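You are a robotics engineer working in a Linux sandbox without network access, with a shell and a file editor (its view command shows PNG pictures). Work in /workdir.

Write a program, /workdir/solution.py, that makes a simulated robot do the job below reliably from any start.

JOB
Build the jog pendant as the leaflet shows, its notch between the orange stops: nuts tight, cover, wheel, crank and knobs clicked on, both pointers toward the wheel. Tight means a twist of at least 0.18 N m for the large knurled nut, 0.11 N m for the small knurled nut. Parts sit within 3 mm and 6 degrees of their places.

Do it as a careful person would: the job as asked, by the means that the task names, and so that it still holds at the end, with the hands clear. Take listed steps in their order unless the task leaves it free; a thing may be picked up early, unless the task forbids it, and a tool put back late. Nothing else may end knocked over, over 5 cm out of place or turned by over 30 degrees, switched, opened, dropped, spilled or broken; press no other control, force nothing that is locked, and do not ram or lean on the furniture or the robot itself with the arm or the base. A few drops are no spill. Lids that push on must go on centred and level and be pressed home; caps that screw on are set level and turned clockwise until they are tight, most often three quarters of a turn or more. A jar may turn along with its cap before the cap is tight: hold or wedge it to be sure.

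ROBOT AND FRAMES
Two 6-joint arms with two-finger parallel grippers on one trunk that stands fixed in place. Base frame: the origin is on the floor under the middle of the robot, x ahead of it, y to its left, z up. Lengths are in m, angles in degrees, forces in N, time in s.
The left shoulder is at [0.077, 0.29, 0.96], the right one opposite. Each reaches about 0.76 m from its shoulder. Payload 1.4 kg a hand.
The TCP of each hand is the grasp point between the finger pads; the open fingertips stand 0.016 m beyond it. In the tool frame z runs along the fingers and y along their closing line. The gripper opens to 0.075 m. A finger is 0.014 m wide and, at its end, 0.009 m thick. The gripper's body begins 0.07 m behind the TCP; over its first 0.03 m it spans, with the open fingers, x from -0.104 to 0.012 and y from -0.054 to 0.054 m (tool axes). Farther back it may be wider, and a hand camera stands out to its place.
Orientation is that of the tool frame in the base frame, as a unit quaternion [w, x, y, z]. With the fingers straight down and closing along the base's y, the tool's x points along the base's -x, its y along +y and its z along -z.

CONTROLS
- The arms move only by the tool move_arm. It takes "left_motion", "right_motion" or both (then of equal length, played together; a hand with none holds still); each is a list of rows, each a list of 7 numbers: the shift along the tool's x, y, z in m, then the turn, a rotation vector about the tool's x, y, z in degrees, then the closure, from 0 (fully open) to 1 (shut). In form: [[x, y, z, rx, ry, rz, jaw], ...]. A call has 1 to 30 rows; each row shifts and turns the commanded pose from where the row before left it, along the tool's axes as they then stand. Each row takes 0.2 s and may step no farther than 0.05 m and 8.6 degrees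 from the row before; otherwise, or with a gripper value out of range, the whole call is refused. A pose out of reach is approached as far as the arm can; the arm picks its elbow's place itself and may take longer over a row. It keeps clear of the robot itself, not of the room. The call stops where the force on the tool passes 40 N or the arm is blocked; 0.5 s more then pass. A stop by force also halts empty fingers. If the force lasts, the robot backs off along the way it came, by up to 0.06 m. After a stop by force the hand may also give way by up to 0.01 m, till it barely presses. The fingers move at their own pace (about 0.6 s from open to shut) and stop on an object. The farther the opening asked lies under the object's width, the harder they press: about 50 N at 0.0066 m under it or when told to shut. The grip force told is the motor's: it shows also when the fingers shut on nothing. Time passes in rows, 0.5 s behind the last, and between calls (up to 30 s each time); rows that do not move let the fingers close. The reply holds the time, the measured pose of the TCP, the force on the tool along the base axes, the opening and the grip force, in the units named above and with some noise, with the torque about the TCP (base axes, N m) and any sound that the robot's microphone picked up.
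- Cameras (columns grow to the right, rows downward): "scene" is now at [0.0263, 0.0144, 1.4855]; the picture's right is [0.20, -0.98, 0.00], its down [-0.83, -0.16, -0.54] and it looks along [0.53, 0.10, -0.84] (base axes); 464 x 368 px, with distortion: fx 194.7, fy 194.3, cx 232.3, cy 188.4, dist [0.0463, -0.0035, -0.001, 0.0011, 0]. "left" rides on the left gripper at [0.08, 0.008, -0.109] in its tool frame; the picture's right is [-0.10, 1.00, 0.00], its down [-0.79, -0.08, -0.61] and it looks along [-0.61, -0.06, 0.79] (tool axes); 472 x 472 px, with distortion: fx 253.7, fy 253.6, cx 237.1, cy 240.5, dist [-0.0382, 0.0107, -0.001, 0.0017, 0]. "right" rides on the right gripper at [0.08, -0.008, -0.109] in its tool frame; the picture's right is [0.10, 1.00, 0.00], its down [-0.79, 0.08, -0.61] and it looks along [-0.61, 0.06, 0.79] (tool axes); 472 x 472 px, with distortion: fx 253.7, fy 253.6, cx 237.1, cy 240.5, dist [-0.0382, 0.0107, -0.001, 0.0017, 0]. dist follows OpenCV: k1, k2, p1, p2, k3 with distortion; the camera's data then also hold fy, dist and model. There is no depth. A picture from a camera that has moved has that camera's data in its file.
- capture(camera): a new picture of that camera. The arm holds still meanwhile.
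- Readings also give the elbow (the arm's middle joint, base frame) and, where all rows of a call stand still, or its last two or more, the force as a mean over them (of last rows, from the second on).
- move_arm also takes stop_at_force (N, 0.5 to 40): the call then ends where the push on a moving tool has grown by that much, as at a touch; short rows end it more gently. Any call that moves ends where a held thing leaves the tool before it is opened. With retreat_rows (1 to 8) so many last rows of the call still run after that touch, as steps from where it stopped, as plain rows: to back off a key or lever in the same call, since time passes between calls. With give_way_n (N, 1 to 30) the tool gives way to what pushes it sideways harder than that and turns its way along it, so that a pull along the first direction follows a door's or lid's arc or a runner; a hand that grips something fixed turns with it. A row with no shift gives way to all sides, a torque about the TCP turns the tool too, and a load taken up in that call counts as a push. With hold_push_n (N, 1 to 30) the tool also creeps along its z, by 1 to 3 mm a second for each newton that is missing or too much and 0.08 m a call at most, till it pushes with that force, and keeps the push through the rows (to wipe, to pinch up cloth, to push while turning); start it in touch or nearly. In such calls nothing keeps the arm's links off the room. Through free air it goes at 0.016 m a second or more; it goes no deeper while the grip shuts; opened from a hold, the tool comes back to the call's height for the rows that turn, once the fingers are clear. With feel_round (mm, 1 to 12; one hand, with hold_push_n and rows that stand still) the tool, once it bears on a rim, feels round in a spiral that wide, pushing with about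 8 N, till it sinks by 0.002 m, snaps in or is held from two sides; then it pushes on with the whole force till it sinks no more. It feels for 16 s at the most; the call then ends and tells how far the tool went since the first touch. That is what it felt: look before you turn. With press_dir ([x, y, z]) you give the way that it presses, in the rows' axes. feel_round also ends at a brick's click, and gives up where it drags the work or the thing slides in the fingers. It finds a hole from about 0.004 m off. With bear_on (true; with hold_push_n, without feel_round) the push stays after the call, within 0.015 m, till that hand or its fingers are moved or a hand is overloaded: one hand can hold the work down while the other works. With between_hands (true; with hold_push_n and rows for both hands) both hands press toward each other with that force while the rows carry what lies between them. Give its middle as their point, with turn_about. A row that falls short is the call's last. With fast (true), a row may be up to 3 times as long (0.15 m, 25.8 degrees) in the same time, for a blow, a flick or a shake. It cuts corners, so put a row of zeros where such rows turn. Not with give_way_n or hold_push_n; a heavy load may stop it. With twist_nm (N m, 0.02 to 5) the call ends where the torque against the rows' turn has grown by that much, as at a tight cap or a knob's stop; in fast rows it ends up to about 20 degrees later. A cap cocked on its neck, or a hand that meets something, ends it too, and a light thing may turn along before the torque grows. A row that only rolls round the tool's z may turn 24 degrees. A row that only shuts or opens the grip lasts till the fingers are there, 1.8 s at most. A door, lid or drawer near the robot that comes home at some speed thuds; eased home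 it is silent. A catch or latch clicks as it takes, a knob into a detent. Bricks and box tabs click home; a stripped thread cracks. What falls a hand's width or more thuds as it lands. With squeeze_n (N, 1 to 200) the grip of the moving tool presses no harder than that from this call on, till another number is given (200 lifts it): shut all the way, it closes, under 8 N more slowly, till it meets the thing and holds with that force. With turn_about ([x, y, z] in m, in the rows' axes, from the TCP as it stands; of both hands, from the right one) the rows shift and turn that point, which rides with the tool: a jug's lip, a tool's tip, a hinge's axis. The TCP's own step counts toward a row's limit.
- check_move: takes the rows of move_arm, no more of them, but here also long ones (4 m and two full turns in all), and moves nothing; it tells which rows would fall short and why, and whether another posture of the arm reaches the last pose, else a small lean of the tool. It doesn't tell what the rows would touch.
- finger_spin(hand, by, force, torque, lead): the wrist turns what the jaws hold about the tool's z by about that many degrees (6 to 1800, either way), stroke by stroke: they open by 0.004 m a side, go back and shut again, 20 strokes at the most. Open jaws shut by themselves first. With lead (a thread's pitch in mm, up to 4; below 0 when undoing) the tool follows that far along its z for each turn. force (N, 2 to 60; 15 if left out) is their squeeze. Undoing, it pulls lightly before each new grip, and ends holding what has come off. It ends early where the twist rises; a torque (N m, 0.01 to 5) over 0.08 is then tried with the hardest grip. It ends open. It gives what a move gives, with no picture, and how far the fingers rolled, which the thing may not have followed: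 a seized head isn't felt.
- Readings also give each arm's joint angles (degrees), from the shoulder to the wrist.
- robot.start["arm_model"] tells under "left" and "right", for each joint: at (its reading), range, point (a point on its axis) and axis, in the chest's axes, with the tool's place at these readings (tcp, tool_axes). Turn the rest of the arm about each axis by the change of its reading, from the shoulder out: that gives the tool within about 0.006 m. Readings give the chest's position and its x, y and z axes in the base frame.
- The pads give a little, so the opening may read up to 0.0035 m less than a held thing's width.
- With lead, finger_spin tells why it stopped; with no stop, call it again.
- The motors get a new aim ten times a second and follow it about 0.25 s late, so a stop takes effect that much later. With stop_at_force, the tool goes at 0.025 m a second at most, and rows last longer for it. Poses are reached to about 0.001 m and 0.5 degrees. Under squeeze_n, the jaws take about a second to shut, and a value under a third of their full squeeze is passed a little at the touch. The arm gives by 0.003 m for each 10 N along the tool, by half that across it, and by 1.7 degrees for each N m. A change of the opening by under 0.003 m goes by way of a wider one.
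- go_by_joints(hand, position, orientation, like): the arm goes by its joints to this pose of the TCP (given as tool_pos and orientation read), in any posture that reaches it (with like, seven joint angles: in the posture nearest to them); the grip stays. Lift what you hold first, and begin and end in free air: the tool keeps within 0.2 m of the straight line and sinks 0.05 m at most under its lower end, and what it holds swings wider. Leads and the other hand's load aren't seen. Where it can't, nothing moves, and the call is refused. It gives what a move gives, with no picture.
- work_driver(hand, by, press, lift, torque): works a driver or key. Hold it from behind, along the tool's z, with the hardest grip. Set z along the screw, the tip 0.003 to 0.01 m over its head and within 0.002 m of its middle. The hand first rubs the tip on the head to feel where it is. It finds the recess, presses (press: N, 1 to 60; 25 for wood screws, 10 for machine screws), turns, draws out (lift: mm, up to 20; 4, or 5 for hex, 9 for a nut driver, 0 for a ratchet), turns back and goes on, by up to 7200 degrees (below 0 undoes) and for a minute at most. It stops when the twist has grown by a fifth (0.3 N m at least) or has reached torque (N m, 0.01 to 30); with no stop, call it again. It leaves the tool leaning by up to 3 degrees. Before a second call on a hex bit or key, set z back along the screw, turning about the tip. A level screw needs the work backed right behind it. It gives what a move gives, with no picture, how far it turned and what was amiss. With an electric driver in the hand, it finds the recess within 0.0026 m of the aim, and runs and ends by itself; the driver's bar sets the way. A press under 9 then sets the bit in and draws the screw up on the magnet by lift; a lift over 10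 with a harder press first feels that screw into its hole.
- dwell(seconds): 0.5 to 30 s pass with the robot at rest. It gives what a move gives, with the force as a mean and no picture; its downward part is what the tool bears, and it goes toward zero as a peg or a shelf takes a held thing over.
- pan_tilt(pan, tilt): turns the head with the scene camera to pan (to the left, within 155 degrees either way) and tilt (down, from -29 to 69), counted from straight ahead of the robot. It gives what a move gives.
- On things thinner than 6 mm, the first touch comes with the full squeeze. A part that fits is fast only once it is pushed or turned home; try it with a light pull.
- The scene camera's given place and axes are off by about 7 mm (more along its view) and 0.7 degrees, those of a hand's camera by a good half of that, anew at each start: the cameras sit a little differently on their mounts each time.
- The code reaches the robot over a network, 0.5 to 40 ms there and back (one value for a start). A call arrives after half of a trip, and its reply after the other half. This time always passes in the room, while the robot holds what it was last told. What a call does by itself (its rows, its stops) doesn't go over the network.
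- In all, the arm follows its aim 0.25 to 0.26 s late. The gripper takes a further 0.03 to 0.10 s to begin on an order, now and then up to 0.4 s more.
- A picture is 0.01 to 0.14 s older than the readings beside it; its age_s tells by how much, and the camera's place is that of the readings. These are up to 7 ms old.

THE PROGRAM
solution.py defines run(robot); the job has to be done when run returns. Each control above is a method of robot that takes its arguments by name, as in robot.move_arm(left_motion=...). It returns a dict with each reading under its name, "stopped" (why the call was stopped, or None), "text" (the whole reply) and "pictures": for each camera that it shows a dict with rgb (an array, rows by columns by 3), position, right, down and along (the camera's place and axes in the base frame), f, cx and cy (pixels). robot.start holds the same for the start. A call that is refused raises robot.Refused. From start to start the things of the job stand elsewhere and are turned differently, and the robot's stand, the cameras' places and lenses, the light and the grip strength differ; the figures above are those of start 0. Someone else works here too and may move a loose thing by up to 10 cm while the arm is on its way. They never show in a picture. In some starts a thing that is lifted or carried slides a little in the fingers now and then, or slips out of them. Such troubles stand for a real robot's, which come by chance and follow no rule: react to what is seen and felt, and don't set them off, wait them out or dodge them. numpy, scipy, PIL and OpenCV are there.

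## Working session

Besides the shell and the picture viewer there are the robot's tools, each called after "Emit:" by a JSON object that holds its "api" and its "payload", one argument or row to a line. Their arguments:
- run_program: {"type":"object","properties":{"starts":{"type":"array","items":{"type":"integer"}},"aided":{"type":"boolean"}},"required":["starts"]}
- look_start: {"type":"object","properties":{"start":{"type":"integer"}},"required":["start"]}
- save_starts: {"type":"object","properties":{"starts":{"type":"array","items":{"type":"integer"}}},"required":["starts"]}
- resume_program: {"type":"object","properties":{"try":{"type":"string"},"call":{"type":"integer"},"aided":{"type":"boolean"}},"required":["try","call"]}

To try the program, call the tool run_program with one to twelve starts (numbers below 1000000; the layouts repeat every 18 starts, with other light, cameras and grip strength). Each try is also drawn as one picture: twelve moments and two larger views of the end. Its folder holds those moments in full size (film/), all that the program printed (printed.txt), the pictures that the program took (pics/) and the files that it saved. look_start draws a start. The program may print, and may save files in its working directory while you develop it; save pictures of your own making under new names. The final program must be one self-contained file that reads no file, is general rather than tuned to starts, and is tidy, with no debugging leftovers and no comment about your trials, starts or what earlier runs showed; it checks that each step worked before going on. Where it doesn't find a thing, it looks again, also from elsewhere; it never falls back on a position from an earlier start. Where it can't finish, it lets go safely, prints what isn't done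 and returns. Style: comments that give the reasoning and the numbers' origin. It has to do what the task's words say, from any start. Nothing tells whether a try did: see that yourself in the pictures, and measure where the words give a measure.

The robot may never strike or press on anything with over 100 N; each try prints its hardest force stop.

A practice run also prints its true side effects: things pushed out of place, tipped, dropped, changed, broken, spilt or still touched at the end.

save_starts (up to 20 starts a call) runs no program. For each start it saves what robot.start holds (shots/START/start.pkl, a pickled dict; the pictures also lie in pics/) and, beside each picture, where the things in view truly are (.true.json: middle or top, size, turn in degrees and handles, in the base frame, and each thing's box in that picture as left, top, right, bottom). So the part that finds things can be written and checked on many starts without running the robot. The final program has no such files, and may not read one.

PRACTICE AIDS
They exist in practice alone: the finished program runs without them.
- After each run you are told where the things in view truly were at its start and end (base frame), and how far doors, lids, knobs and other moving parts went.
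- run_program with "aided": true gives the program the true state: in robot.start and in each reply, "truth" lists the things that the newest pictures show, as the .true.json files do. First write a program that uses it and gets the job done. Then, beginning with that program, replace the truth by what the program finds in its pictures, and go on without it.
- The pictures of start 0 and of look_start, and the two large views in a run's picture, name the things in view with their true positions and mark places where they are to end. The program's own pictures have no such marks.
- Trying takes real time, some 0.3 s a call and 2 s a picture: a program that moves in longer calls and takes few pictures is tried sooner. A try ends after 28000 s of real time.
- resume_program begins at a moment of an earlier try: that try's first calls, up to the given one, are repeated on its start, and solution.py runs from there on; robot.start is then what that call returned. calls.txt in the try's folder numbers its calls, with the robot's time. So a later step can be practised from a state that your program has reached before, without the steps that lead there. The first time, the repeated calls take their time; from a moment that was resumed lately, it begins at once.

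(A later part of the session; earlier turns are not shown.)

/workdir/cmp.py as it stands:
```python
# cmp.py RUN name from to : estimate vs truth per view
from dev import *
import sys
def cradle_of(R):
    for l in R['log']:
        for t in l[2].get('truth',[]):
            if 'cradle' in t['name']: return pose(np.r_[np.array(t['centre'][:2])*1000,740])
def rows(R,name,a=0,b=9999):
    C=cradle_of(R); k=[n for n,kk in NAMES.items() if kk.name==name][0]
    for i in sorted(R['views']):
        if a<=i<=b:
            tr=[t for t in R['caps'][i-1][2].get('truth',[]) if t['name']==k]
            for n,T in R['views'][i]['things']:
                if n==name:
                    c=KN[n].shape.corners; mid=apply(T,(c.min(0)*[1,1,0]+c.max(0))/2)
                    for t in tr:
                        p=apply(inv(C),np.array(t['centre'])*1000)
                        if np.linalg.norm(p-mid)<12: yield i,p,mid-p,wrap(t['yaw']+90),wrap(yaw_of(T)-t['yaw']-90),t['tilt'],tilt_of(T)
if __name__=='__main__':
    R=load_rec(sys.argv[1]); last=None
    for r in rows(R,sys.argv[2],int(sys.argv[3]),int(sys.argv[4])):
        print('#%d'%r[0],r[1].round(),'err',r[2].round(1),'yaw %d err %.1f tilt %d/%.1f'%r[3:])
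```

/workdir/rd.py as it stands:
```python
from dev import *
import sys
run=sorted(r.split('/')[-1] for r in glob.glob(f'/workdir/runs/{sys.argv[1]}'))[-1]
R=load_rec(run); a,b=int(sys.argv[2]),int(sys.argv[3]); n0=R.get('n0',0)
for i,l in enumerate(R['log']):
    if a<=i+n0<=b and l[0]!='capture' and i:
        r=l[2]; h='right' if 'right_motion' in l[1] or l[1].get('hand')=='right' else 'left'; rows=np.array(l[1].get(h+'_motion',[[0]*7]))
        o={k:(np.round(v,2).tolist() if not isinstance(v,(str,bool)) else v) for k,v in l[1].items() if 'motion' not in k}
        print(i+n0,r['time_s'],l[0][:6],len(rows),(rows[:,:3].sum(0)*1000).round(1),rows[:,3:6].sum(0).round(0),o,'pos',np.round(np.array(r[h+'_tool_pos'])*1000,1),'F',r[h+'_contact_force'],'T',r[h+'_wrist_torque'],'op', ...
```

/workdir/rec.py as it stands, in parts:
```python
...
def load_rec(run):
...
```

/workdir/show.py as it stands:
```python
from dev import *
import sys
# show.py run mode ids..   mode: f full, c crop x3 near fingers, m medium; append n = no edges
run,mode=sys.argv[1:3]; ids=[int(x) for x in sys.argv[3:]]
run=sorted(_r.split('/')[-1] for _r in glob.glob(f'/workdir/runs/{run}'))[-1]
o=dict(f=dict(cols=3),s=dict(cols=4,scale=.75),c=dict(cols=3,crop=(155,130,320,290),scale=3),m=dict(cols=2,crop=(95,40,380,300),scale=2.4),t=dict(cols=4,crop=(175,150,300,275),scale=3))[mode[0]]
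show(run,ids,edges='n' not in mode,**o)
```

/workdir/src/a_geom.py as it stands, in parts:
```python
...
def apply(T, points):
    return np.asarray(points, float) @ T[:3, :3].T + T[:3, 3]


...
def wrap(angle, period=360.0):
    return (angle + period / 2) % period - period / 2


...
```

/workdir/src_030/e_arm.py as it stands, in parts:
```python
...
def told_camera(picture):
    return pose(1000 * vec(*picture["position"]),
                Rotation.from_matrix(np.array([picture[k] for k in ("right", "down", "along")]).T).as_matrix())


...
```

View /workdir/v/a.png

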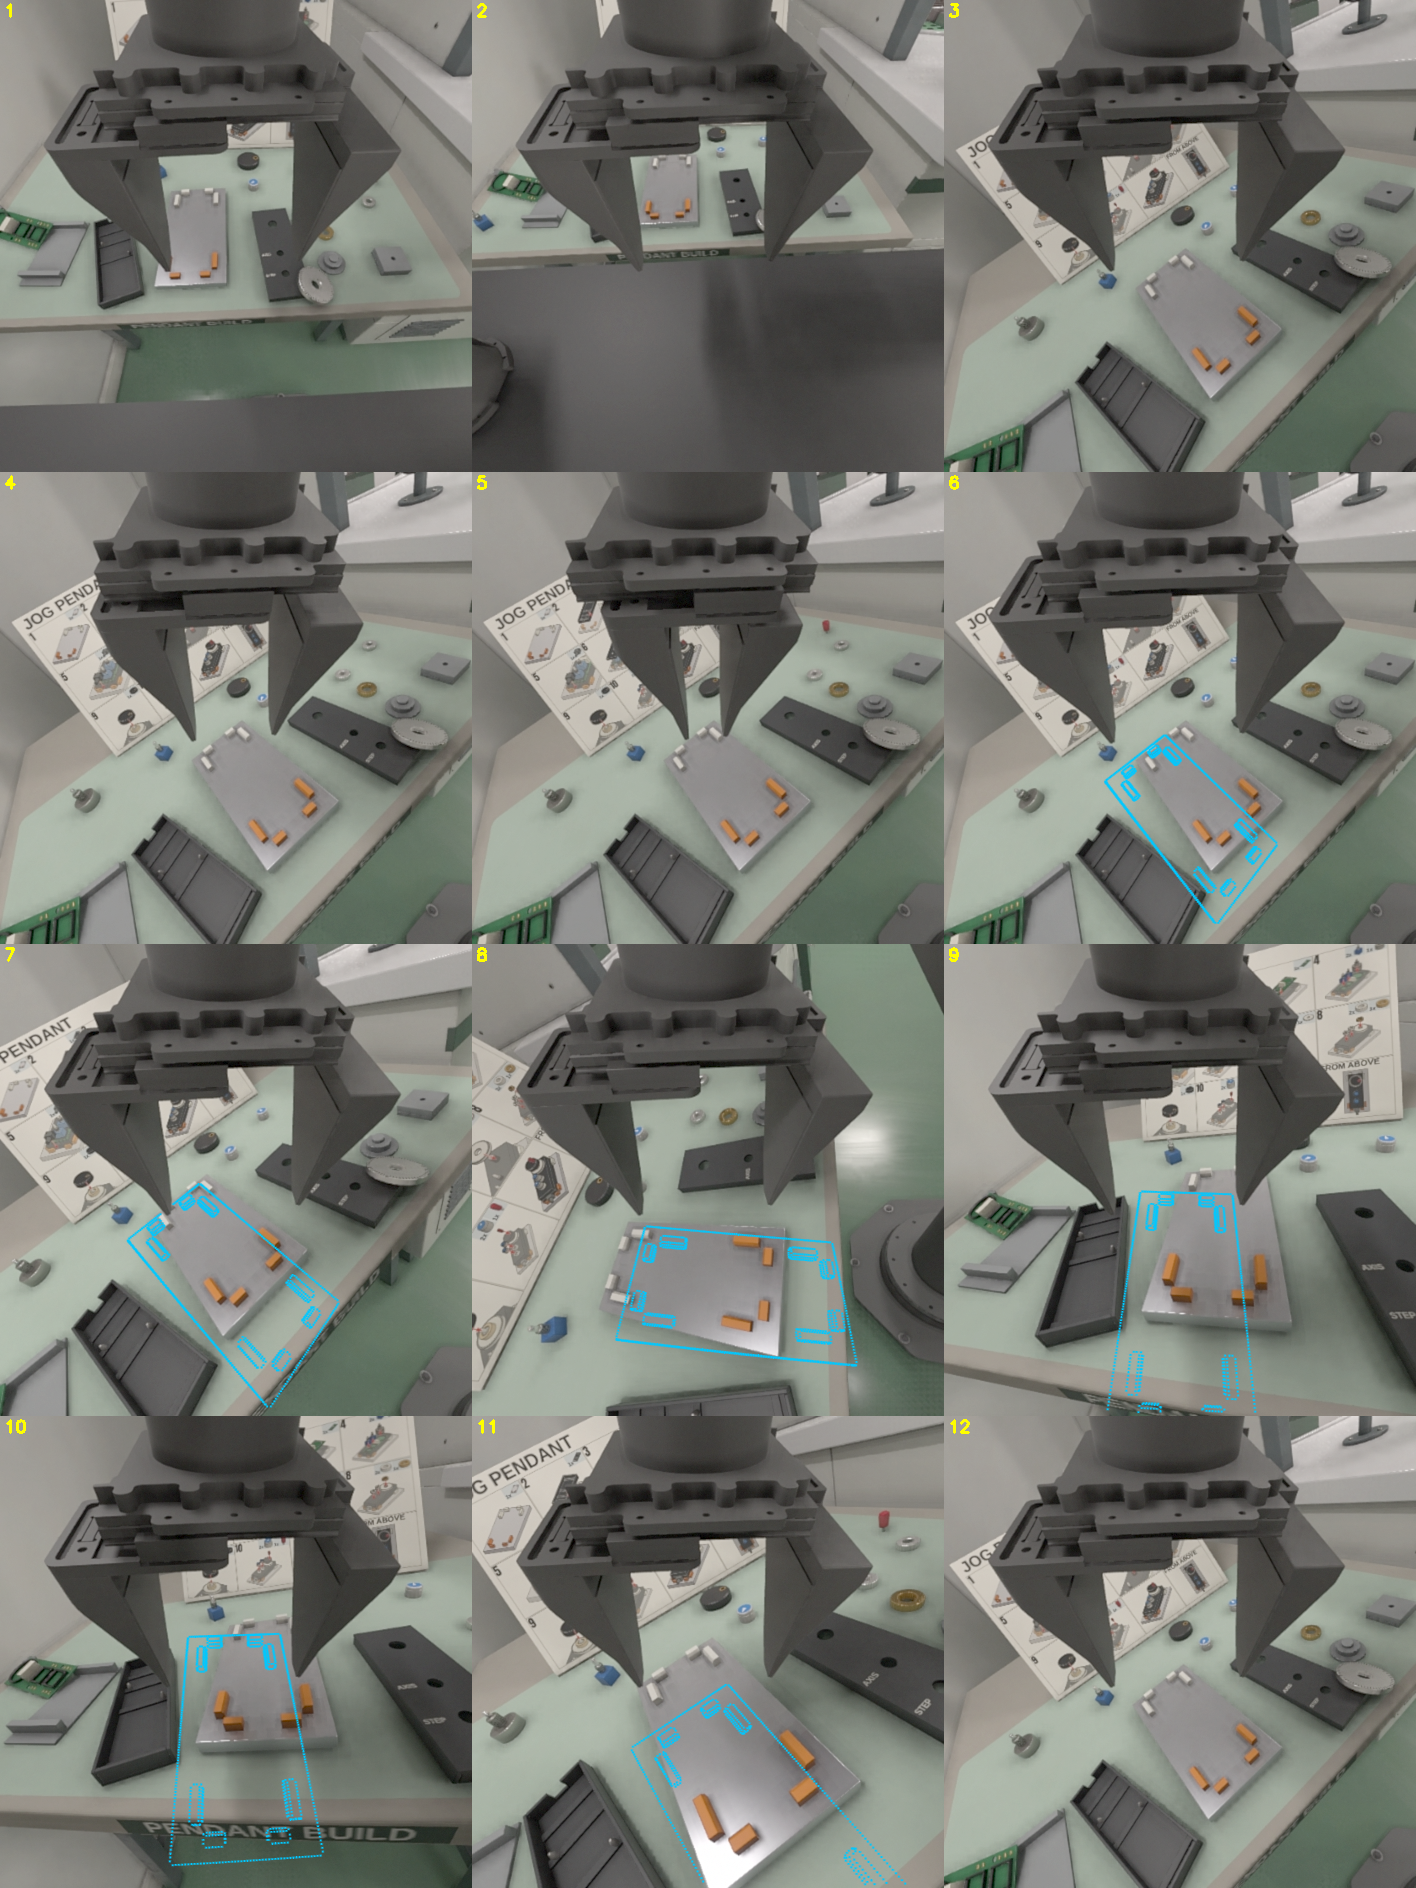

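```bash
cd /workdir; grep -h " cradle 0\." runs/03*/log.txt | awk '{printf "%s/%s ",$4,$NF}'; echo; cat > q40.py <<'E'
from cmp import *
import glob,pickle
for run in sorted(glob.glob('runs/03[03]*')):
    R=load_rec(run[5:]); C=cradle_of(R); s=R['log'][0][2]; head=told_camera(s['pictures']['scene'])
    aim=apply(head,Z*(958-220-head[2,3])/head[2,2]); print(run[5:],(aim-C[:3,3]).round(),end='; ')
print()
def dump(run,a,b):
    R=load_rec(run); C=cradle_of(R); print('==',run)
    for i in range(a,b):
        n,k,r=R['log'][i]
        if n!='move_arm': continue
        s='left' if 'left_motion' in k else 'right'; m=np.array(k[s+'_motion'])
        tt=[(t['name'][:5],wrap(t['yaw']+90)) for t in r.get('truth',[]) if ('large' in t['name'] or 'cover' in t['name'] or 'encoder' in t['name'])]
        print(i,len(m),(m[:,:3].sum(0)*1000).round(1),m[:,3:6].sum(0).round(1),{x:y for x,y in k.items() if 'motion' not in x},'F',r[s+'_contact_force'],'T',r[s+'_wrist_torque'],r[s+'_opening'],r[s+'_joint angles'][-1],tt,r.get('heard') or '',(r['stopped'] or '')[:20])
dump('033_start0',1137,1153); dump('033_start2',1303,1319); dump('033_start0',744,758)
E
python3 q40.py | cut -c1-900; sed -n 118,140p runs/033_start2/log.txt | grep -v "look " | cut -c1-170; grep -h "EXP\|  pull\|pulled" runs/030_start{24,31,32}/log.txt | cut -c1-130 | head -50
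```

```text
0.59/1.40 0.59/2.40 0.58/0.92 0.53/2.17 0.57/1.00 0.56/2.19 0.61/1.99 0.55/2.75 0.55/1.61 0.53/2.23 0.61/2.01 0.54/1.22 0.53/2.27 0.57/2.31 0.54/5.66 0.24/6.83 0.51/37.86 0.23/21.58 0.57/1.01 0.54/3.07 0.58/1.34 
030_start22 [27. 49. -2.]; 030_start23 [178. 120.  -2.]; 030_start24 [19. 10. -2.]; 030_start31 [ 23. -14.  -2.]; 030_start32 [45. 38. -2.]; 030_start35 [110. 104.  -2.]; 033_start0 [42. 27. -2.]; 033_start10 [ 30. -49.  -2.]; 033_start11 [-24. -72.  -2.]; 033_start16 [ 161. -108.   -2.]; 033_start2 [85. 83. -2.]; 033_start9 [ 6. 53. -2.]; 
== 033_start0
1138 1 [0. 0. 0.] [0. 0. 0.] {'squeeze_n': 27} F [-2.7, 0.9, 1.4] T [0.11, 0.01, 0.03] 0.0252 58.0 [('round', 17.0), ('front', 0.0), ('large', 97.0)]  
1139 30 [ 1.5  3.  -2.1] [15.6  0.3 58.2] {'twist_nm': 0.17} F [-0.4, -0.7, -0.3] T [-0.01, 0.0, -0.02] 0.0256 52.0 [('round', 16.0), ('front', 0.0), ('large', 92.0)]  stopped in row 5 (le
1140 1 [0. 0. 0.] [0. 0. 0.] {'squeeze_n': 200} F [1.9, -1.6, 0.1] T [0.03, -0.01, 0.0] 0.0393 52.0 [('round', 16.0), ('front', 0.0), ('large', 92.0)]  
1142 3 [0.9 3.7 0.6] [-0.4  1.1 -1. ] {} F [-2.9, 0.6, 0.5] T [0.01, -0.02, 0.01] 0.0397 52.6 [('round', 16.0), ('front', 0.0), ('large', 92.0)]  
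1144 3 [-0.2 -1.  -0.7] [-0.3 -0.3  0. ] {} F [0.9, -0.8, 0.6] T [0.04, 0.05, 0.01] 0.0397 52.9 [('round', 16.0), ('front', 0.0), ('large', 92.0)]  
1146 3 [ 0.9 -1.2 -0.5] [-0.   0.   0.1] {} F [0.7, 0.8, 0.4] T [-0.01, 0.02, 0.03] 0.0397 53.2 [('round', 16.0), ('front', 0.0), ('large', 92.0)]  
1147 1 [0. 0. 0.] [0. 0. 0.] {'squeeze_n': 50} F [2.4, -2.1, 0.4] T [0.05, 0.04, -0.01] 0.0253 52.9 [('round', 16.0), ('front', 0.0), ('large', 92.0)]  
1148 8 [ 5.6  0.8 19.2] [ 0.  0. -0.] {} F [4.2, -2.6, 8.1] T [0.37, 0.2, 0.06] 0.0253 52.9 [('round', 16.0), ('front', 0.0), ('large', 92.0)]  
1149 3 [ 0.   0.2 -0. ] [0.8 0.  2.9] {} F [0.7, -0.8, 5.7] T [0.33, 0.34, 0.47] 0.0253 52.4 [('round', 16.0), ('front', -1.0), ('large', 92.0)]  
1150 15 [ -5.6  -1.  -19.2] [-0.8 -0.  -2.9] {} F [-2.9, 1.8, 0.1] T [-0.02, -0.08, -0.03] 0.0253 52.8 [('round', 16.0), ('front', -1.0), ('large', 92.0)]  
1151 1 [0. 0. 0.] [0. 0. 0.] {'squeeze_n': 200} F [1.7, -0.6, 0.5] T [0.03, -0.03, 0.01] 0.0402 52.7 [('round', 16.0), ('front', -1.0), ('large', 92.0)]  
1152 9 [ -6.1  -0.9 -21.2] [-0. -0.  0.] {} F [-4.7, 2.4, -1.6] T [0.0, -0.05, -0.02] 0.0402 52.7 [('round', 16.0), ('front', -1.0), ('large', 92.0)]  
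== 033_start2
1303 2 [-0.4 -0.5 -1. ] [ 0.1 -0.1 -0. ] {} F [2.8, -0.8, 1.8] T [0.05, 0.09, -0.01] 0.0399 50.4 [('round', -176.0), ('front', 0.0), ('large', -23.0)]  
1305 2 [-0.3  1.3  0.2] [-0.1  0.   0. ] {} F [0.2, -2.1, 1.1] T [0.06, 0.04, 0.04] 0.0397 50.4 [('round', -176.0), ('front', 1.0), ('large', -23.0)]  
1306 1 [0. 0. 0.] [0. 0. 0.] {'squeeze_n': 50} F [-1.3, -0.4, -0.3] T [0.06, -0.07, 0.04] 0.0249 50.3 [('round', -176.0), ('front', 0.0), ('large', -23.0)]  
1307 8 [ 5.5  0.9 19.3] [ 0.  0. -0.] {} F [-2.7, -0.3, 8.1] T [0.14, 0.15, 0.11] 0.0249 50.3 [('round', -176.0), ('front', 0.0), ('large', -23.0)]  
1308 3 [ 0.1  0.2 -0.1] [0.8 0.  2.9] {} F [0.1, -0.3, 9.4] T [0.26, 0.17, 0.21] 0.0249 48.2 [('round', -176.0), ('front', 0.0), ('large', -25.0)]  
1309 3 [ 0.1  0.2 -0.1] [0.8 0.  2.9] {} F [-1.4, -0.9, 8.7] T [0.18, 0.09, 0.34] 0.0249 45.4 [('round', -176.0), ('front', 0.0), ('large', -28.0)]  
1310 3 [ 0.1  0.1 -0. ] [0.5 0.  1.9] {} F [-2.2, 1.0, 9.2] T [0.18, 0.09, 0.25] 0.0249 43.3 [('round', -176.0), ('front', 0.0), ('large', -30.0)]  
1311 3 [ 0.1  0.1 -0. ] [0.5 0.  1.9] {} F [-4.7, 1.2, 8.9] T [0.17, 0.06, 0.28] 0.0249 41.5 [('round', -176.0), ('front', 0.0), ('large', -32.0)]  
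1312 3 [ 0.1  0.1 -0. ] [0.5 0.  1.9] {} F [-3.0, -0.9, 9.1] T [0.24, 0.09, 0.3] 0.0249 39.5 [('round', -176.0), ('front', 0.0), ('large', -34.0)]  
1313 3 [ 0.1  0.1 -0. ] [0.5 0.  1.9] {} F [-5.2, 2.6, 9.7] T [0.23, 0.01, 0.38] 0.0249 38.2 [('round', -176.0), ('front', 0.0), ('large', -35.0)]  
1314 3 [ 0.1  0.1 -0. ] [0.5 0.  1.9] {} F [-1.8, -1.0, 11.0] T [0.22, 0.18, 0.38] 0.0249 36.1 [('round', -176.0), ('front', 0.0), ('large', -37.0)]  
1315 3 [ 0.1  0.1 -0. ] [0.5 0.  1.9] {} F [-4.4, 0.1, 8.9] T [0.25, 0.12, 0.65] 0.0249 35.6 [('round', -176.0), ('front', 0.0), ('large', -37.0)]  
1316 15 [ -5.7  -1.  -19.2] [-0.8 -0.  -2.9] {} F [-2.9, 0.5, 1.4] T [-0.01, -0.03, 0.18] 0.0249 35.9 [('round', -176.0), ('front', 0.0), ('large', -37.0)]  
1317 1 [0. 0. 0.] [0. 0. 0.] {'squeeze_n': 200} F [-1.1, 0.6, 0.3] T [-0.02, -0.02, 0.04] 0.0398 35.8 [('round', -175.0), ('front', 1.0), ('large', -37.0)]  
1318 9 [ -6.2  -0.8 -21.2] [-0. -0.  0.] {} F [4.4, -3.1, -0.8] T [-0.05, -0.03, -0.01] 0.0398 35.2 [('round', -175.0), ('front', 1.0), ('large', -37.0)]  
== 033_start0
744 1 [0. 0. 0.] [0. 0. 0.] {'squeeze_n': 27} F [-2.1, 2.7, 1.0] T [0.04, 0.01, -0.02] 0.0222 65.4 [('round', 51.0), ('front', 1.0), ('large', 89.0)]  
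745 30 [ 0.8  4.  -0.8] [15.5  0.4 58. ] {'twist_nm': 0.17} F [-0.2, 0.6, -1.3] T [-0.01, -0.04, -0.04] 0.022 51.2 [('round', 51.0), ('front', 1.0), ('large', 89.0)]  stopped in row 9 (le
746 1 [0. 0. 0.] [0. 0. 0.] {'squeeze_n': 200} F [-3.7, 2.9, 0.6] T [0.01, -0.02, -0.03] 0.0365 50.9 [('round', 51.0), ('front', 1.0), ('large', 89.0)]  
747 6 [-1.3  5.4 -2.5] [ -2.2   0.3 -13.3] {'fast': True} F [2.2, -1.4, -1.2] T [0.01, 0.05, 0.02] 0.0366 63.8 [('round', 51.0), ('front', 1.0), ('large', 89.0)]  
749 5 [-2.7 -0.7 -0.1] [ 0.2  0.2 -0.2] {} F [2.3, -1.5, -0.5] T [0.0, 0.0, 0.03] 0.0366 63.4 [('round', 51.0), ('front', 1.0), ('large', 89.0)]  
751 5 [-0.2 -2.3 -0.3] [ 0.2  0.1 -0. ] {} F [1.7, -1.3, -0.5] T [0.05, 0.05, 0.02] 0.0366 63.4 [('round', 51.0), ('front', 1.0), ('large', 89.0)]  
753 5 [ 0.3 -1.9  0.2] [ 0.  0. -0.] {} F [2.1, -1.3, -0.9] T [-0.05, 0.01, 0.02] 0.0366 63.6 [('round', 51.0), ('front', 1.0), ('large', 89.0)]  
754 1 [0. 0. 0.] [0. 0. 0.] {'squeeze_n': 27} F [4.5, -3.6, -0.2] T [0.06, 0.11, -0.04] 0.0225 63.6 [('round', 51.0), ('front', 1.0), ('large', 89.0)]  
755 30 [ 0.8  4.  -0.8] [15.5  0.4 58. ] {'twist_nm': 0.17} F [0.3, -0.3, 0.0] T [-0.01, -0.02, 0.03] 0.0218 49.3 [('round', 51.0), ('front', 1.0), ('large', 89.0)] pop stopped in row 9 (le
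756 1 [0. 0. 0.] [0. 0. 0.] {'squeeze_n': 200} F [1.5, -1.1, -0.8] T [0.01, 0.01, 0.0] 0.0368 48.9 [('round', 51.0), ('front', 0.0), ('large', 89.0)]  
757 1 [0. 0. 0.] [0. 0. 0.] {'squeeze_n': 200} F [-0.2, 1.5, 0.6] T [-0.01, -0.02, 0.02] 0.0448 49.1 [('round', 51.0), ('front', 0.0), ('large', 89.0)]  
  80  149s   descend 14.00 [0.0 0.8 -1.6 0.3 0.1 0.2]
  82  150s refit back shell 0.63 [62.1 357.3 1.3] q=0.63 n=533 #37
  84  153s refit back shell 0.62 [62.1 357.2 1.4] q=0.62 n=529 #38
  86  156s refit back shell 0.63 [62.9 357.2 2.2] q=0.63 n=530 #39
  86  156s down [2.5 0.4 1.4 0.7 -0.1 0.1] tips 9.17 -0.30
  87  157s grip 2.10 2.70
  88  157s hold 0.64 0.51 [0.7 -0.3 0.1 0.7 -0.0 -0.1] open 2.10 #40
  90  160s hold 0.60 0.59 [0.0 -0.1 0.4 0.9 -0.1 -0.1] open 2.10 #41
  96  171s hold 0.39 0.30 [-0.9 0.1 0.9 -0.0 -7.3 0.1] open 2.10 #42
 100  177s   >> move_arm stopped in row 1 (left hand): the force on the tool passed its limit at 40 N (the readings are from after the stop); the commanded pose is now th
 106  187s inspect back shell 0.51 [4.2 6.0 20.8 0.2 -15.4 -1.0] tilt 15.39 [2.9 306.9 29.3] #44
 106  187s direct 0.09
 106  187s errand shell left 0.09 yaw -1.00 lean 0.00 open 71.70
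1123 1780s EXP none start [0.8 -0.3 0.5] 0.00 [-2.3 1.5 0.9] 24.80 cover [0 -1 39] 0 0 d nut [46 -1 55] -73 0
1125 1783s EXP none 3 tw 0.060 0.060 [-2.8 0.8 0.3] [-0.8 -0.8 0.6] j6 41.6 40.9  cover [0 0 39] -1 0 d nut [46 -1 55] -73 0
1127 1784s EXP none 6 tw 0.140 0.140 [1.2 -0.7 1.3] [0.2 0.2 1.4] j6 38.6 37.9  cover [0 0 39] -1 0 d nut [46 -1 55] -73 0
1129 1786s EXP none 9 tw 0.150 0.150 [-5.3 3.0 0.3] [-0.3 -0.9 1.5] j6 36.1 34.9  cover [0 0 39] -1 0 d nut [46 -1 55] -74 0
1131 1787s EXP none 12 tw 0.190 0.190 [-2.3 0.8 0.1] [0.1 0.5 1.9] j6 33.4 31.9  cover [0 0 39] -1 0 d nut [46 -1 55] -76 0
1133 1788s EXP none 15 tw 0.280 0.280 [1.5 -1.6 0.9] [0.9 0.9 2.8] j6 30.2 28.9  cover [0 0 39] -1 0 d nut [46 -1 55] -79 0
1135 1789s EXP none 18 tw 0.300 0.300 [-1.0 0.5 0.8] [0.0 0.5 3.0] j6 27.9 25.9  cover [0 0 39] -1 0 d nut [46 -1 55] -81 0
1137 1791s EXP none 21 tw 0.320 0.320 [-1.7 0.2 -0.9] [1.0 0.6 3.2] j6 24.8 22.9  cover [0 0 39] -1 0 d nut [46 -1 55] -84 0
1139 1792s EXP none 24 tw 0.210 0.210 [1.1 -1.8 1.3] [0.3 1.6 2.1] j6 21.4 20.0 POP cover [1 1 39] -4 1 d nut [47 -2 55] -87 1
1140 1793s EXP back 2 tw 0.070 j6 22.0 21.9
1141 1794s EXP back 4 tw -0.020 j6 23.3 23.9
1142 1795s EXP back 6 tw -0.110 j6 25.1 25.9
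1143 1796s EXP back 9 tw -0.110 j6 28.1 28.9
1175 1847s EXP down start [-0.6 0.9 0.6] 0.05 [-0.4 -1.2 7.9] 25.30 cover [0 0 39] 1 0 d nut [46 1 55] -82 0
1177 1849s EXP down 3 tw 0.300 0.300 [0.2 -1.8 7.9] [2.2 1.7 3.0] j6 43.1 41.5  cover [0 0 39] 1 0 d nut [46 1 55] -83 0
1179 1850s EXP down 6 tw 0.370 0.370 [-0.2 -1.1 8.6] [2.3 1.9 3.7] j6 40.0 38.5  cover [0 0 39] 1 0 d nut [46 1 55] -83 0
1181 1851s EXP down 9 tw 0.280 0.280 [-1.9 -0.6 8.1] [2.4 2.1 2.8] j6 37.0 35.5  cover [0 0 39] 1 0 d nut [46 1 55] -83 0
1183 1852s EXP down 12 tw 0.250 0.250 [-0.4 -1.5 8.3] [2.0 2.3 2.5] j6 33.8 32.5  cover [0 0 39] 1 0 d nut [46 1 55] -83 0
1185 1854s EXP down 15 tw 0.210 0.210 [3.4 -3.4 7.4] [3.7 2.9 2.1] j6 30.1 29.5  cover [0 0 39] 1 0 d nut [46 1 55] -83 0
1187 1855s EXP down 18 tw 0.240 0.240 [-2.2 -0.2 7.9] [1.8 1.2 2.4] j6 27.7 26.6  cover [0 0 39] 1 0 d nut [46 1 55] -83 0
1189 1856s EXP down 21 tw 0.350 0.350 [-2.5 -0.9 7.5] [2.3 1.3 3.5] j6 25.7 23.6  cover [0 0 39] 1 0 d nut [46 1 55] -83 0
1191 1857s EXP down 24 tw 0.540 0.540 [-2.1 -1.5 8.6] [3.0 1.1 5.4] j6 23.8 20.6  cover [0 0 39] 1 0 d nut [46 1 55] -83 0
1192 1858s EXP back 2 tw 0.230 j6 23.9 22.6
1193 1859s EXP back 4 tw -0.090 j6 24.2 24.6
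1194 1859s EXP back 6 tw -0.170 j6 24.9 26.6
1195 1860s EXP back 9 tw -0.390 j6 26.9 29.5
1207 1871s EXP +y start [1.7 -0.5 0.3] 0.10 [0.8 -1.5 0.5] 25.40 cover [0 0 39] 1 1 d nut [46 1 55] -83 1
1209 1873s EXP +y 3 tw 0.260 0.260 [6.7 -4.6 0.7] [1.3 2.3 2.6] j6 42.5 40.9  cover [0 0 39] 1 1 d nut [46 1 56] -83 1
1211 1874s EXP +y 6 tw 0.240 0.240 [-2.8 0.1 0.2] [0.2 0.4 2.4] j6 39.5 37.9  cover [0 0 39] 1 1 d nut [46 1 56] -83 1
1213 1875s EXP +y 9 tw 0.210 0.210 [-1.3 -0.7 -0.6] [0.3 0.7 2.1] j6 36.1 34.9  cover [0 0 39] 1 1 d nut [46 1 56] -83 1
1215 1876s EXP +y 12 tw 0.190 0.190 [3.9 -3.4 0.1] [0.9 0.6 1.9] j6 32.5 31.9  cover [0 0 39] 1 1 d nut [46 1 56] -83 1
1217 1877s EXP +y 15 tw 0.070 0.070 [2.0 -1.2 0.4] [0.8 1.0 0.7] j6 29.2 28.9  cover [0 0 39] 1 1 d nut [46 1 55] -83 1
1219 1879s EXP +y 18 tw 0.190 0.190 [2.7 -3.0 -0.5] [1.2 1.1 1.9] j6 26.7 26.0  cover [0 1 39] 1 2 d nut [46 2 56] -83 2
1221 1881s EXP +y 21 tw 0.210 0.210 [-3.7 0.8 1.0] [-0.3 0.2 2.1] j6 24.4 23.0  cover [0 1 40] 1 2 d nut [46 2 56] -83 2
1223 1882s EXP +y 24 tw 0.180 0.180 [-0.8 -1.2 0.5] [0.2 0.8 1.8] j6 21.2 20.0 POP cover [0 1 40] -2 2 d nut [46 0 56] -86 2
1224 1883s EXP back 2 tw 0.000 j6 22.0 22.0
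1225 1883s EXP back 4 tw -0.010 j6 23.7 24.0
1226 1884s EXP back 6 tw 0.040 j6 25.2 26.0
1227 1885s EXP back 9 tw -0.130 j6 27.7 28.9
1269 1949s EXP -y start [1.0 -0.1 -0.0] -0.10 [-1.4 2.3 1.2] 25.20 cover [0 0 39] 2 0 d nut [46 1 55] -83 0
1271 1950s EXP -y 3 tw 0.260 0.260 [-5.3 3.3 1.0] [-0.6 -0.6 2.6] j6 44.4 43.1  cover [0 0 39] 1 1 d nut [46 0 55] -83 1
1273 1952s EXP -y 6 tw 0.160 0.160 [2.6 -1.1 1.7] [0.3 0.6 1.6] j6 40.6 40.1 POP cover [1 0 38] -3 0 d nut [47 -2 55] -87 0
1274 1952s EXP back 2 tw 0.050 j6 41.4 42.1
1275 1953s EXP back 4 tw -0.080 j6 43.0 44.1
1276 1954s EXP back 6 tw -0.160 j6 44.8 46.1
1277 1955s EXP back 9 tw -0.200 j6 47.7 49.2
1047 1588s EXP +y start [1.4 -0.4 0.8] 0.03 [2.3 -1.4 -0.1] 25.10 cover [0 0 39] -1 1 d nut [46 0 55] -4 1
1049 1590s EXP +y 3 tw 0.100 0.100 [1.0 -2.5 0.7] [0.6 0.8 1.0] j6 57.7 57.2  cover [0 1 39] -1 2 d nut [46 0 56] -4 2
1051 1591s EXP +y 6 tw 0.050 0.050 [-6.1 3.0 0.7] [0.6 0.9 0.5] j6 54.2 54.2  cover [0 1 39] -1 1 d nut [46 1 56] -4 1
1053 1592s EXP +y 9 tw 0.110 0.110 [-2.0 -0.9 0.6] [0.3 -0.1 1.1] j6 52.0 51.1  cover [0 1 39] -1 2 d nut [46 1 56] -4 2
```

```bash
cd /workdir; sed -n 104,136p runs/033_start2/log.txt | grep -v "look " | cut -c1-170 | grep -v "refit\|descend"; python3 rd.py 033_start2 95 103 | cut -c1-200; grep -B6 "cannot reach" runs/033_start2/log.txt | grep -v "look " | cut -c1-150; grep -B8 -A3 "crank is no longer" runs/033_start0/log.txt | grep -v "look " | cut -c1-150; python3 q23.py 030_start22 030_start24 030_start31 030_start32 030_start35 | cut -c1-120;  python3 show.py 033_start2 f 38 41 42 43 44 45 >/dev/null 2>&1
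```

```text
  68   93s   candidate scale ring 0.14 [-64.8 222.1 2.3]
  68   93s   candidate small nut 0.12 [-148.8 -334.1 3.8]
  68   93s   candidate knob 0.11 [55.8 280.9 8.0]
  68   93s found cover 0.67 wheel 0.66 e nut 0.65  ring 0.61 l nut 0.59 knob 0.59 l nut 0.57 crank 0.57 board 0.56 shell 0.55 knob 0.55 g peg 0.53 witch 0.53 gland 0.53 w
  75  136s inspect back shell 0.58 [-2.5 0.5 3.9 0.1 0.7 0.1] tilt 0.49 [61.5 357.7 10.7] #34
  75  136s direct None
  75  136s relay back shell left 7.14 [-10.0 295.0 0.0] 0.00 lean 10.00 tilt 0.00
  86  156s down [2.5 0.4 1.4 0.7 -0.1 0.1] tips 9.17 -0.30
  87  157s grip 2.10 2.70
  88  157s hold 0.64 0.51 [0.7 -0.3 0.1 0.7 -0.0 -0.1] open 2.10 #40
  90  160s hold 0.60 0.59 [0.0 -0.1 0.4 0.9 -0.1 -0.1] open 2.10 #41
  96  171s hold 0.39 0.30 [-0.9 0.1 0.9 -0.0 -7.3 0.1] open 2.10 #42
 100  177s   >> move_arm stopped in row 1 (left hand): the force on the tool passed its limit at 40 N (the readings are from after the stop); the commanded pose is now th
95 170.9 move_a 5 [15.3 -4.  12.4] [ 1.  2. -0.] {} pos [419.2 404.5 790.2] F [-2.4, -2.1, 27.0] T [0.14, 0.1, 0.13] op 0.0021 
97 173.8 move_a 6 [ 3.5 -0.4 13.6] [-0. -0. -0.] {} pos [416.1 403.4 784.4] F [-3.2, -1.8, 32.1] T [0.11, 0.44, 0.09] op 0.0021 
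98 174.8 move_a 2 [ 1.  -0.1  3.9] [-0. -0. -0.] {} pos [416.2 403.3 783.9] F [-4.7, -1.6, 33.9] T [0.13, 0.42, 0.11] op 0.0021 
99 176.1 move_a 4 [  1.1   0.  -10.3] [-0.  1. -0.] {} pos [418.7 404.8 787.1] F [-2.3, -0.8, 28.9] T [0.11, 0.25, 0.08] op 0.0021 
100 177.3 move_a 1 [0. 0. 0.] [0. 0. 0.] {} pos [419.4 405.5 786.9] F [-0.6, 0.8, 1.5] T [0.02, 0.0, -0.03] op 0.0117 stopped in row 1 (left hand): the force on the tool passed its limit at 40 N (the 
101 179.9 move_a 6 [ -3.7   0.6 -14.6] [-0. -0. -0.] {} pos [416.7 404.8 794.8] F [0.3, -0.3, 0.5] T [0.02, 0.04, -0.02] op 0.0117 
102 181.9 move_a 7 [-12.7  29.6 -74. ] [ 4. 12. 13.] {} pos [419.6 429.1 870.6] F [-1.4, -1.1, -0.4] T [0.02, -0.01, 0.03] op 0.0117 
103 183.5 move_a 5 [-1.7  3.4 -7.1] [-1.  0. -0.] {} pos [421.8 433.9 878.3] F [-2.5, 0.1, -0.2] T [0.01, -0.04, 0.01] op 0.0117 
 210  352s refit rotary switch 0.53 [194.4 -31.4 1.6] q=0.53 n=131 #83
 210  352s   descend 28 [4.0 -0.1 5.3 0.2 2.0 1.4]
 212  353s refit rotary switch 0.29 [195.6 -38.3 4.4] q=0.17 n=118 #84
 212  353s refit rotary switch 0.53 [204.6 -35.1 11.9] q=0.53 n=135 #84
 212  353s   descend 20 [7.4 -1.6 5.6 -1.2 1.9 0.4]
 212  353s TROUBLE the left arm cannot reach [195. -35.  60.]
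--
 966 1515s landed far nut 8 [1.2 2.0 -14.1 -0.9 0.5 0.1] 8.70 aim [1.3 1.3] home 0.00 stand 15.09
 968 1518s hold 0.56 0.55 [0.1 -0.1 0.2 0.0 0.4 -0.0] open 21.80 #348
 968 1518s offset True [-9.9 -0.0 48.5]
 968 1518s   descend 22.80 [3.5 4.5 8.4 -0.6 0.3 0.1]
 968 1518s TROUBLE the right arm cannot reach [-12.  -5.  84.]
1418 2248s inspect crank 0.56 [0.2 -2.0 -0.9 -0.0 -0.0 -0.0] tilt 0.04 [138.3 -205.0 12.3] #478
1418 2248s direct 1.45
1418 2248s errand crank right 1.45 yaw 29.99 lean 30.00 open 26
1421 2254s refit crank 0.03 [139.8 -209.7 -0.1] q=0.01 n=67 #479
1421 2254s refit crank 0.06 [131.5 -189.4 0.2] q=0.02 n=67 #479
1421 2254s TROUBLE the crank is no longer where it was
== 030_start22
0 ask 0.17 932:0.06 991:0.03 1051:0.02 1074:S-0.02 1080:S0.04
1 ask 0.17 935:0.10 995:0.02 1055:0.08 1072:S-0.08 1081:S-0.02
2 ask 0.23 967:0.10 1027:0.06 1085:0.15 1090:S-0.01 1098:S-0.01
== 030_start24
0 ask 0.17 976:0.08 1037:0.03 1073:0.22 1074:S-0.01 1075:S0.01 1078:S0.00
1 ask 0.17 971:0.08 1030:0.11 1073:S-0.05 1079:S-0.09
2 ask 0.23 969:0.09 1028:0.07 1087:0.14 1090:S-0.08 1091:S0.04
== 030_start31
0 ask 0.17 944:0.09 1003:0.07 1063:0.17 1073:S-0.11 1074:S-0.01
1 ask 0.17 962:0.06 1022:0.05 1071:S-0.06 1073:S-0.02
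2 ask 0.23 933:0.13 993:0.05 1054:0.07 1093:S-0.01 1094:S0.01
== 030_start32
0 ask 0.17 1000:0.09 1060:0.12 1075:S0.00 1075:S0.00
1 ask 0.17 982:0.16 1042:0.09 1074:S-0.06 1080:S-0.10 1080:S-0.02
2 ask 0.23 981:0.11 1041:0.07 1091:S0.03 1092:S0.10
== 030_start35
0 ask 0.17 934:0.09 994:0.03 1053:0.14 1071:S0.00 1074:S0.00
1 ask 0.17 965:0.08 1025:0.02 1073:S0.01 1075:S-0.06
2 ask 0.23 950:0.08 1010:0.09 1069:0.11 1095:S-0.09 1096:S-0.03POP
```

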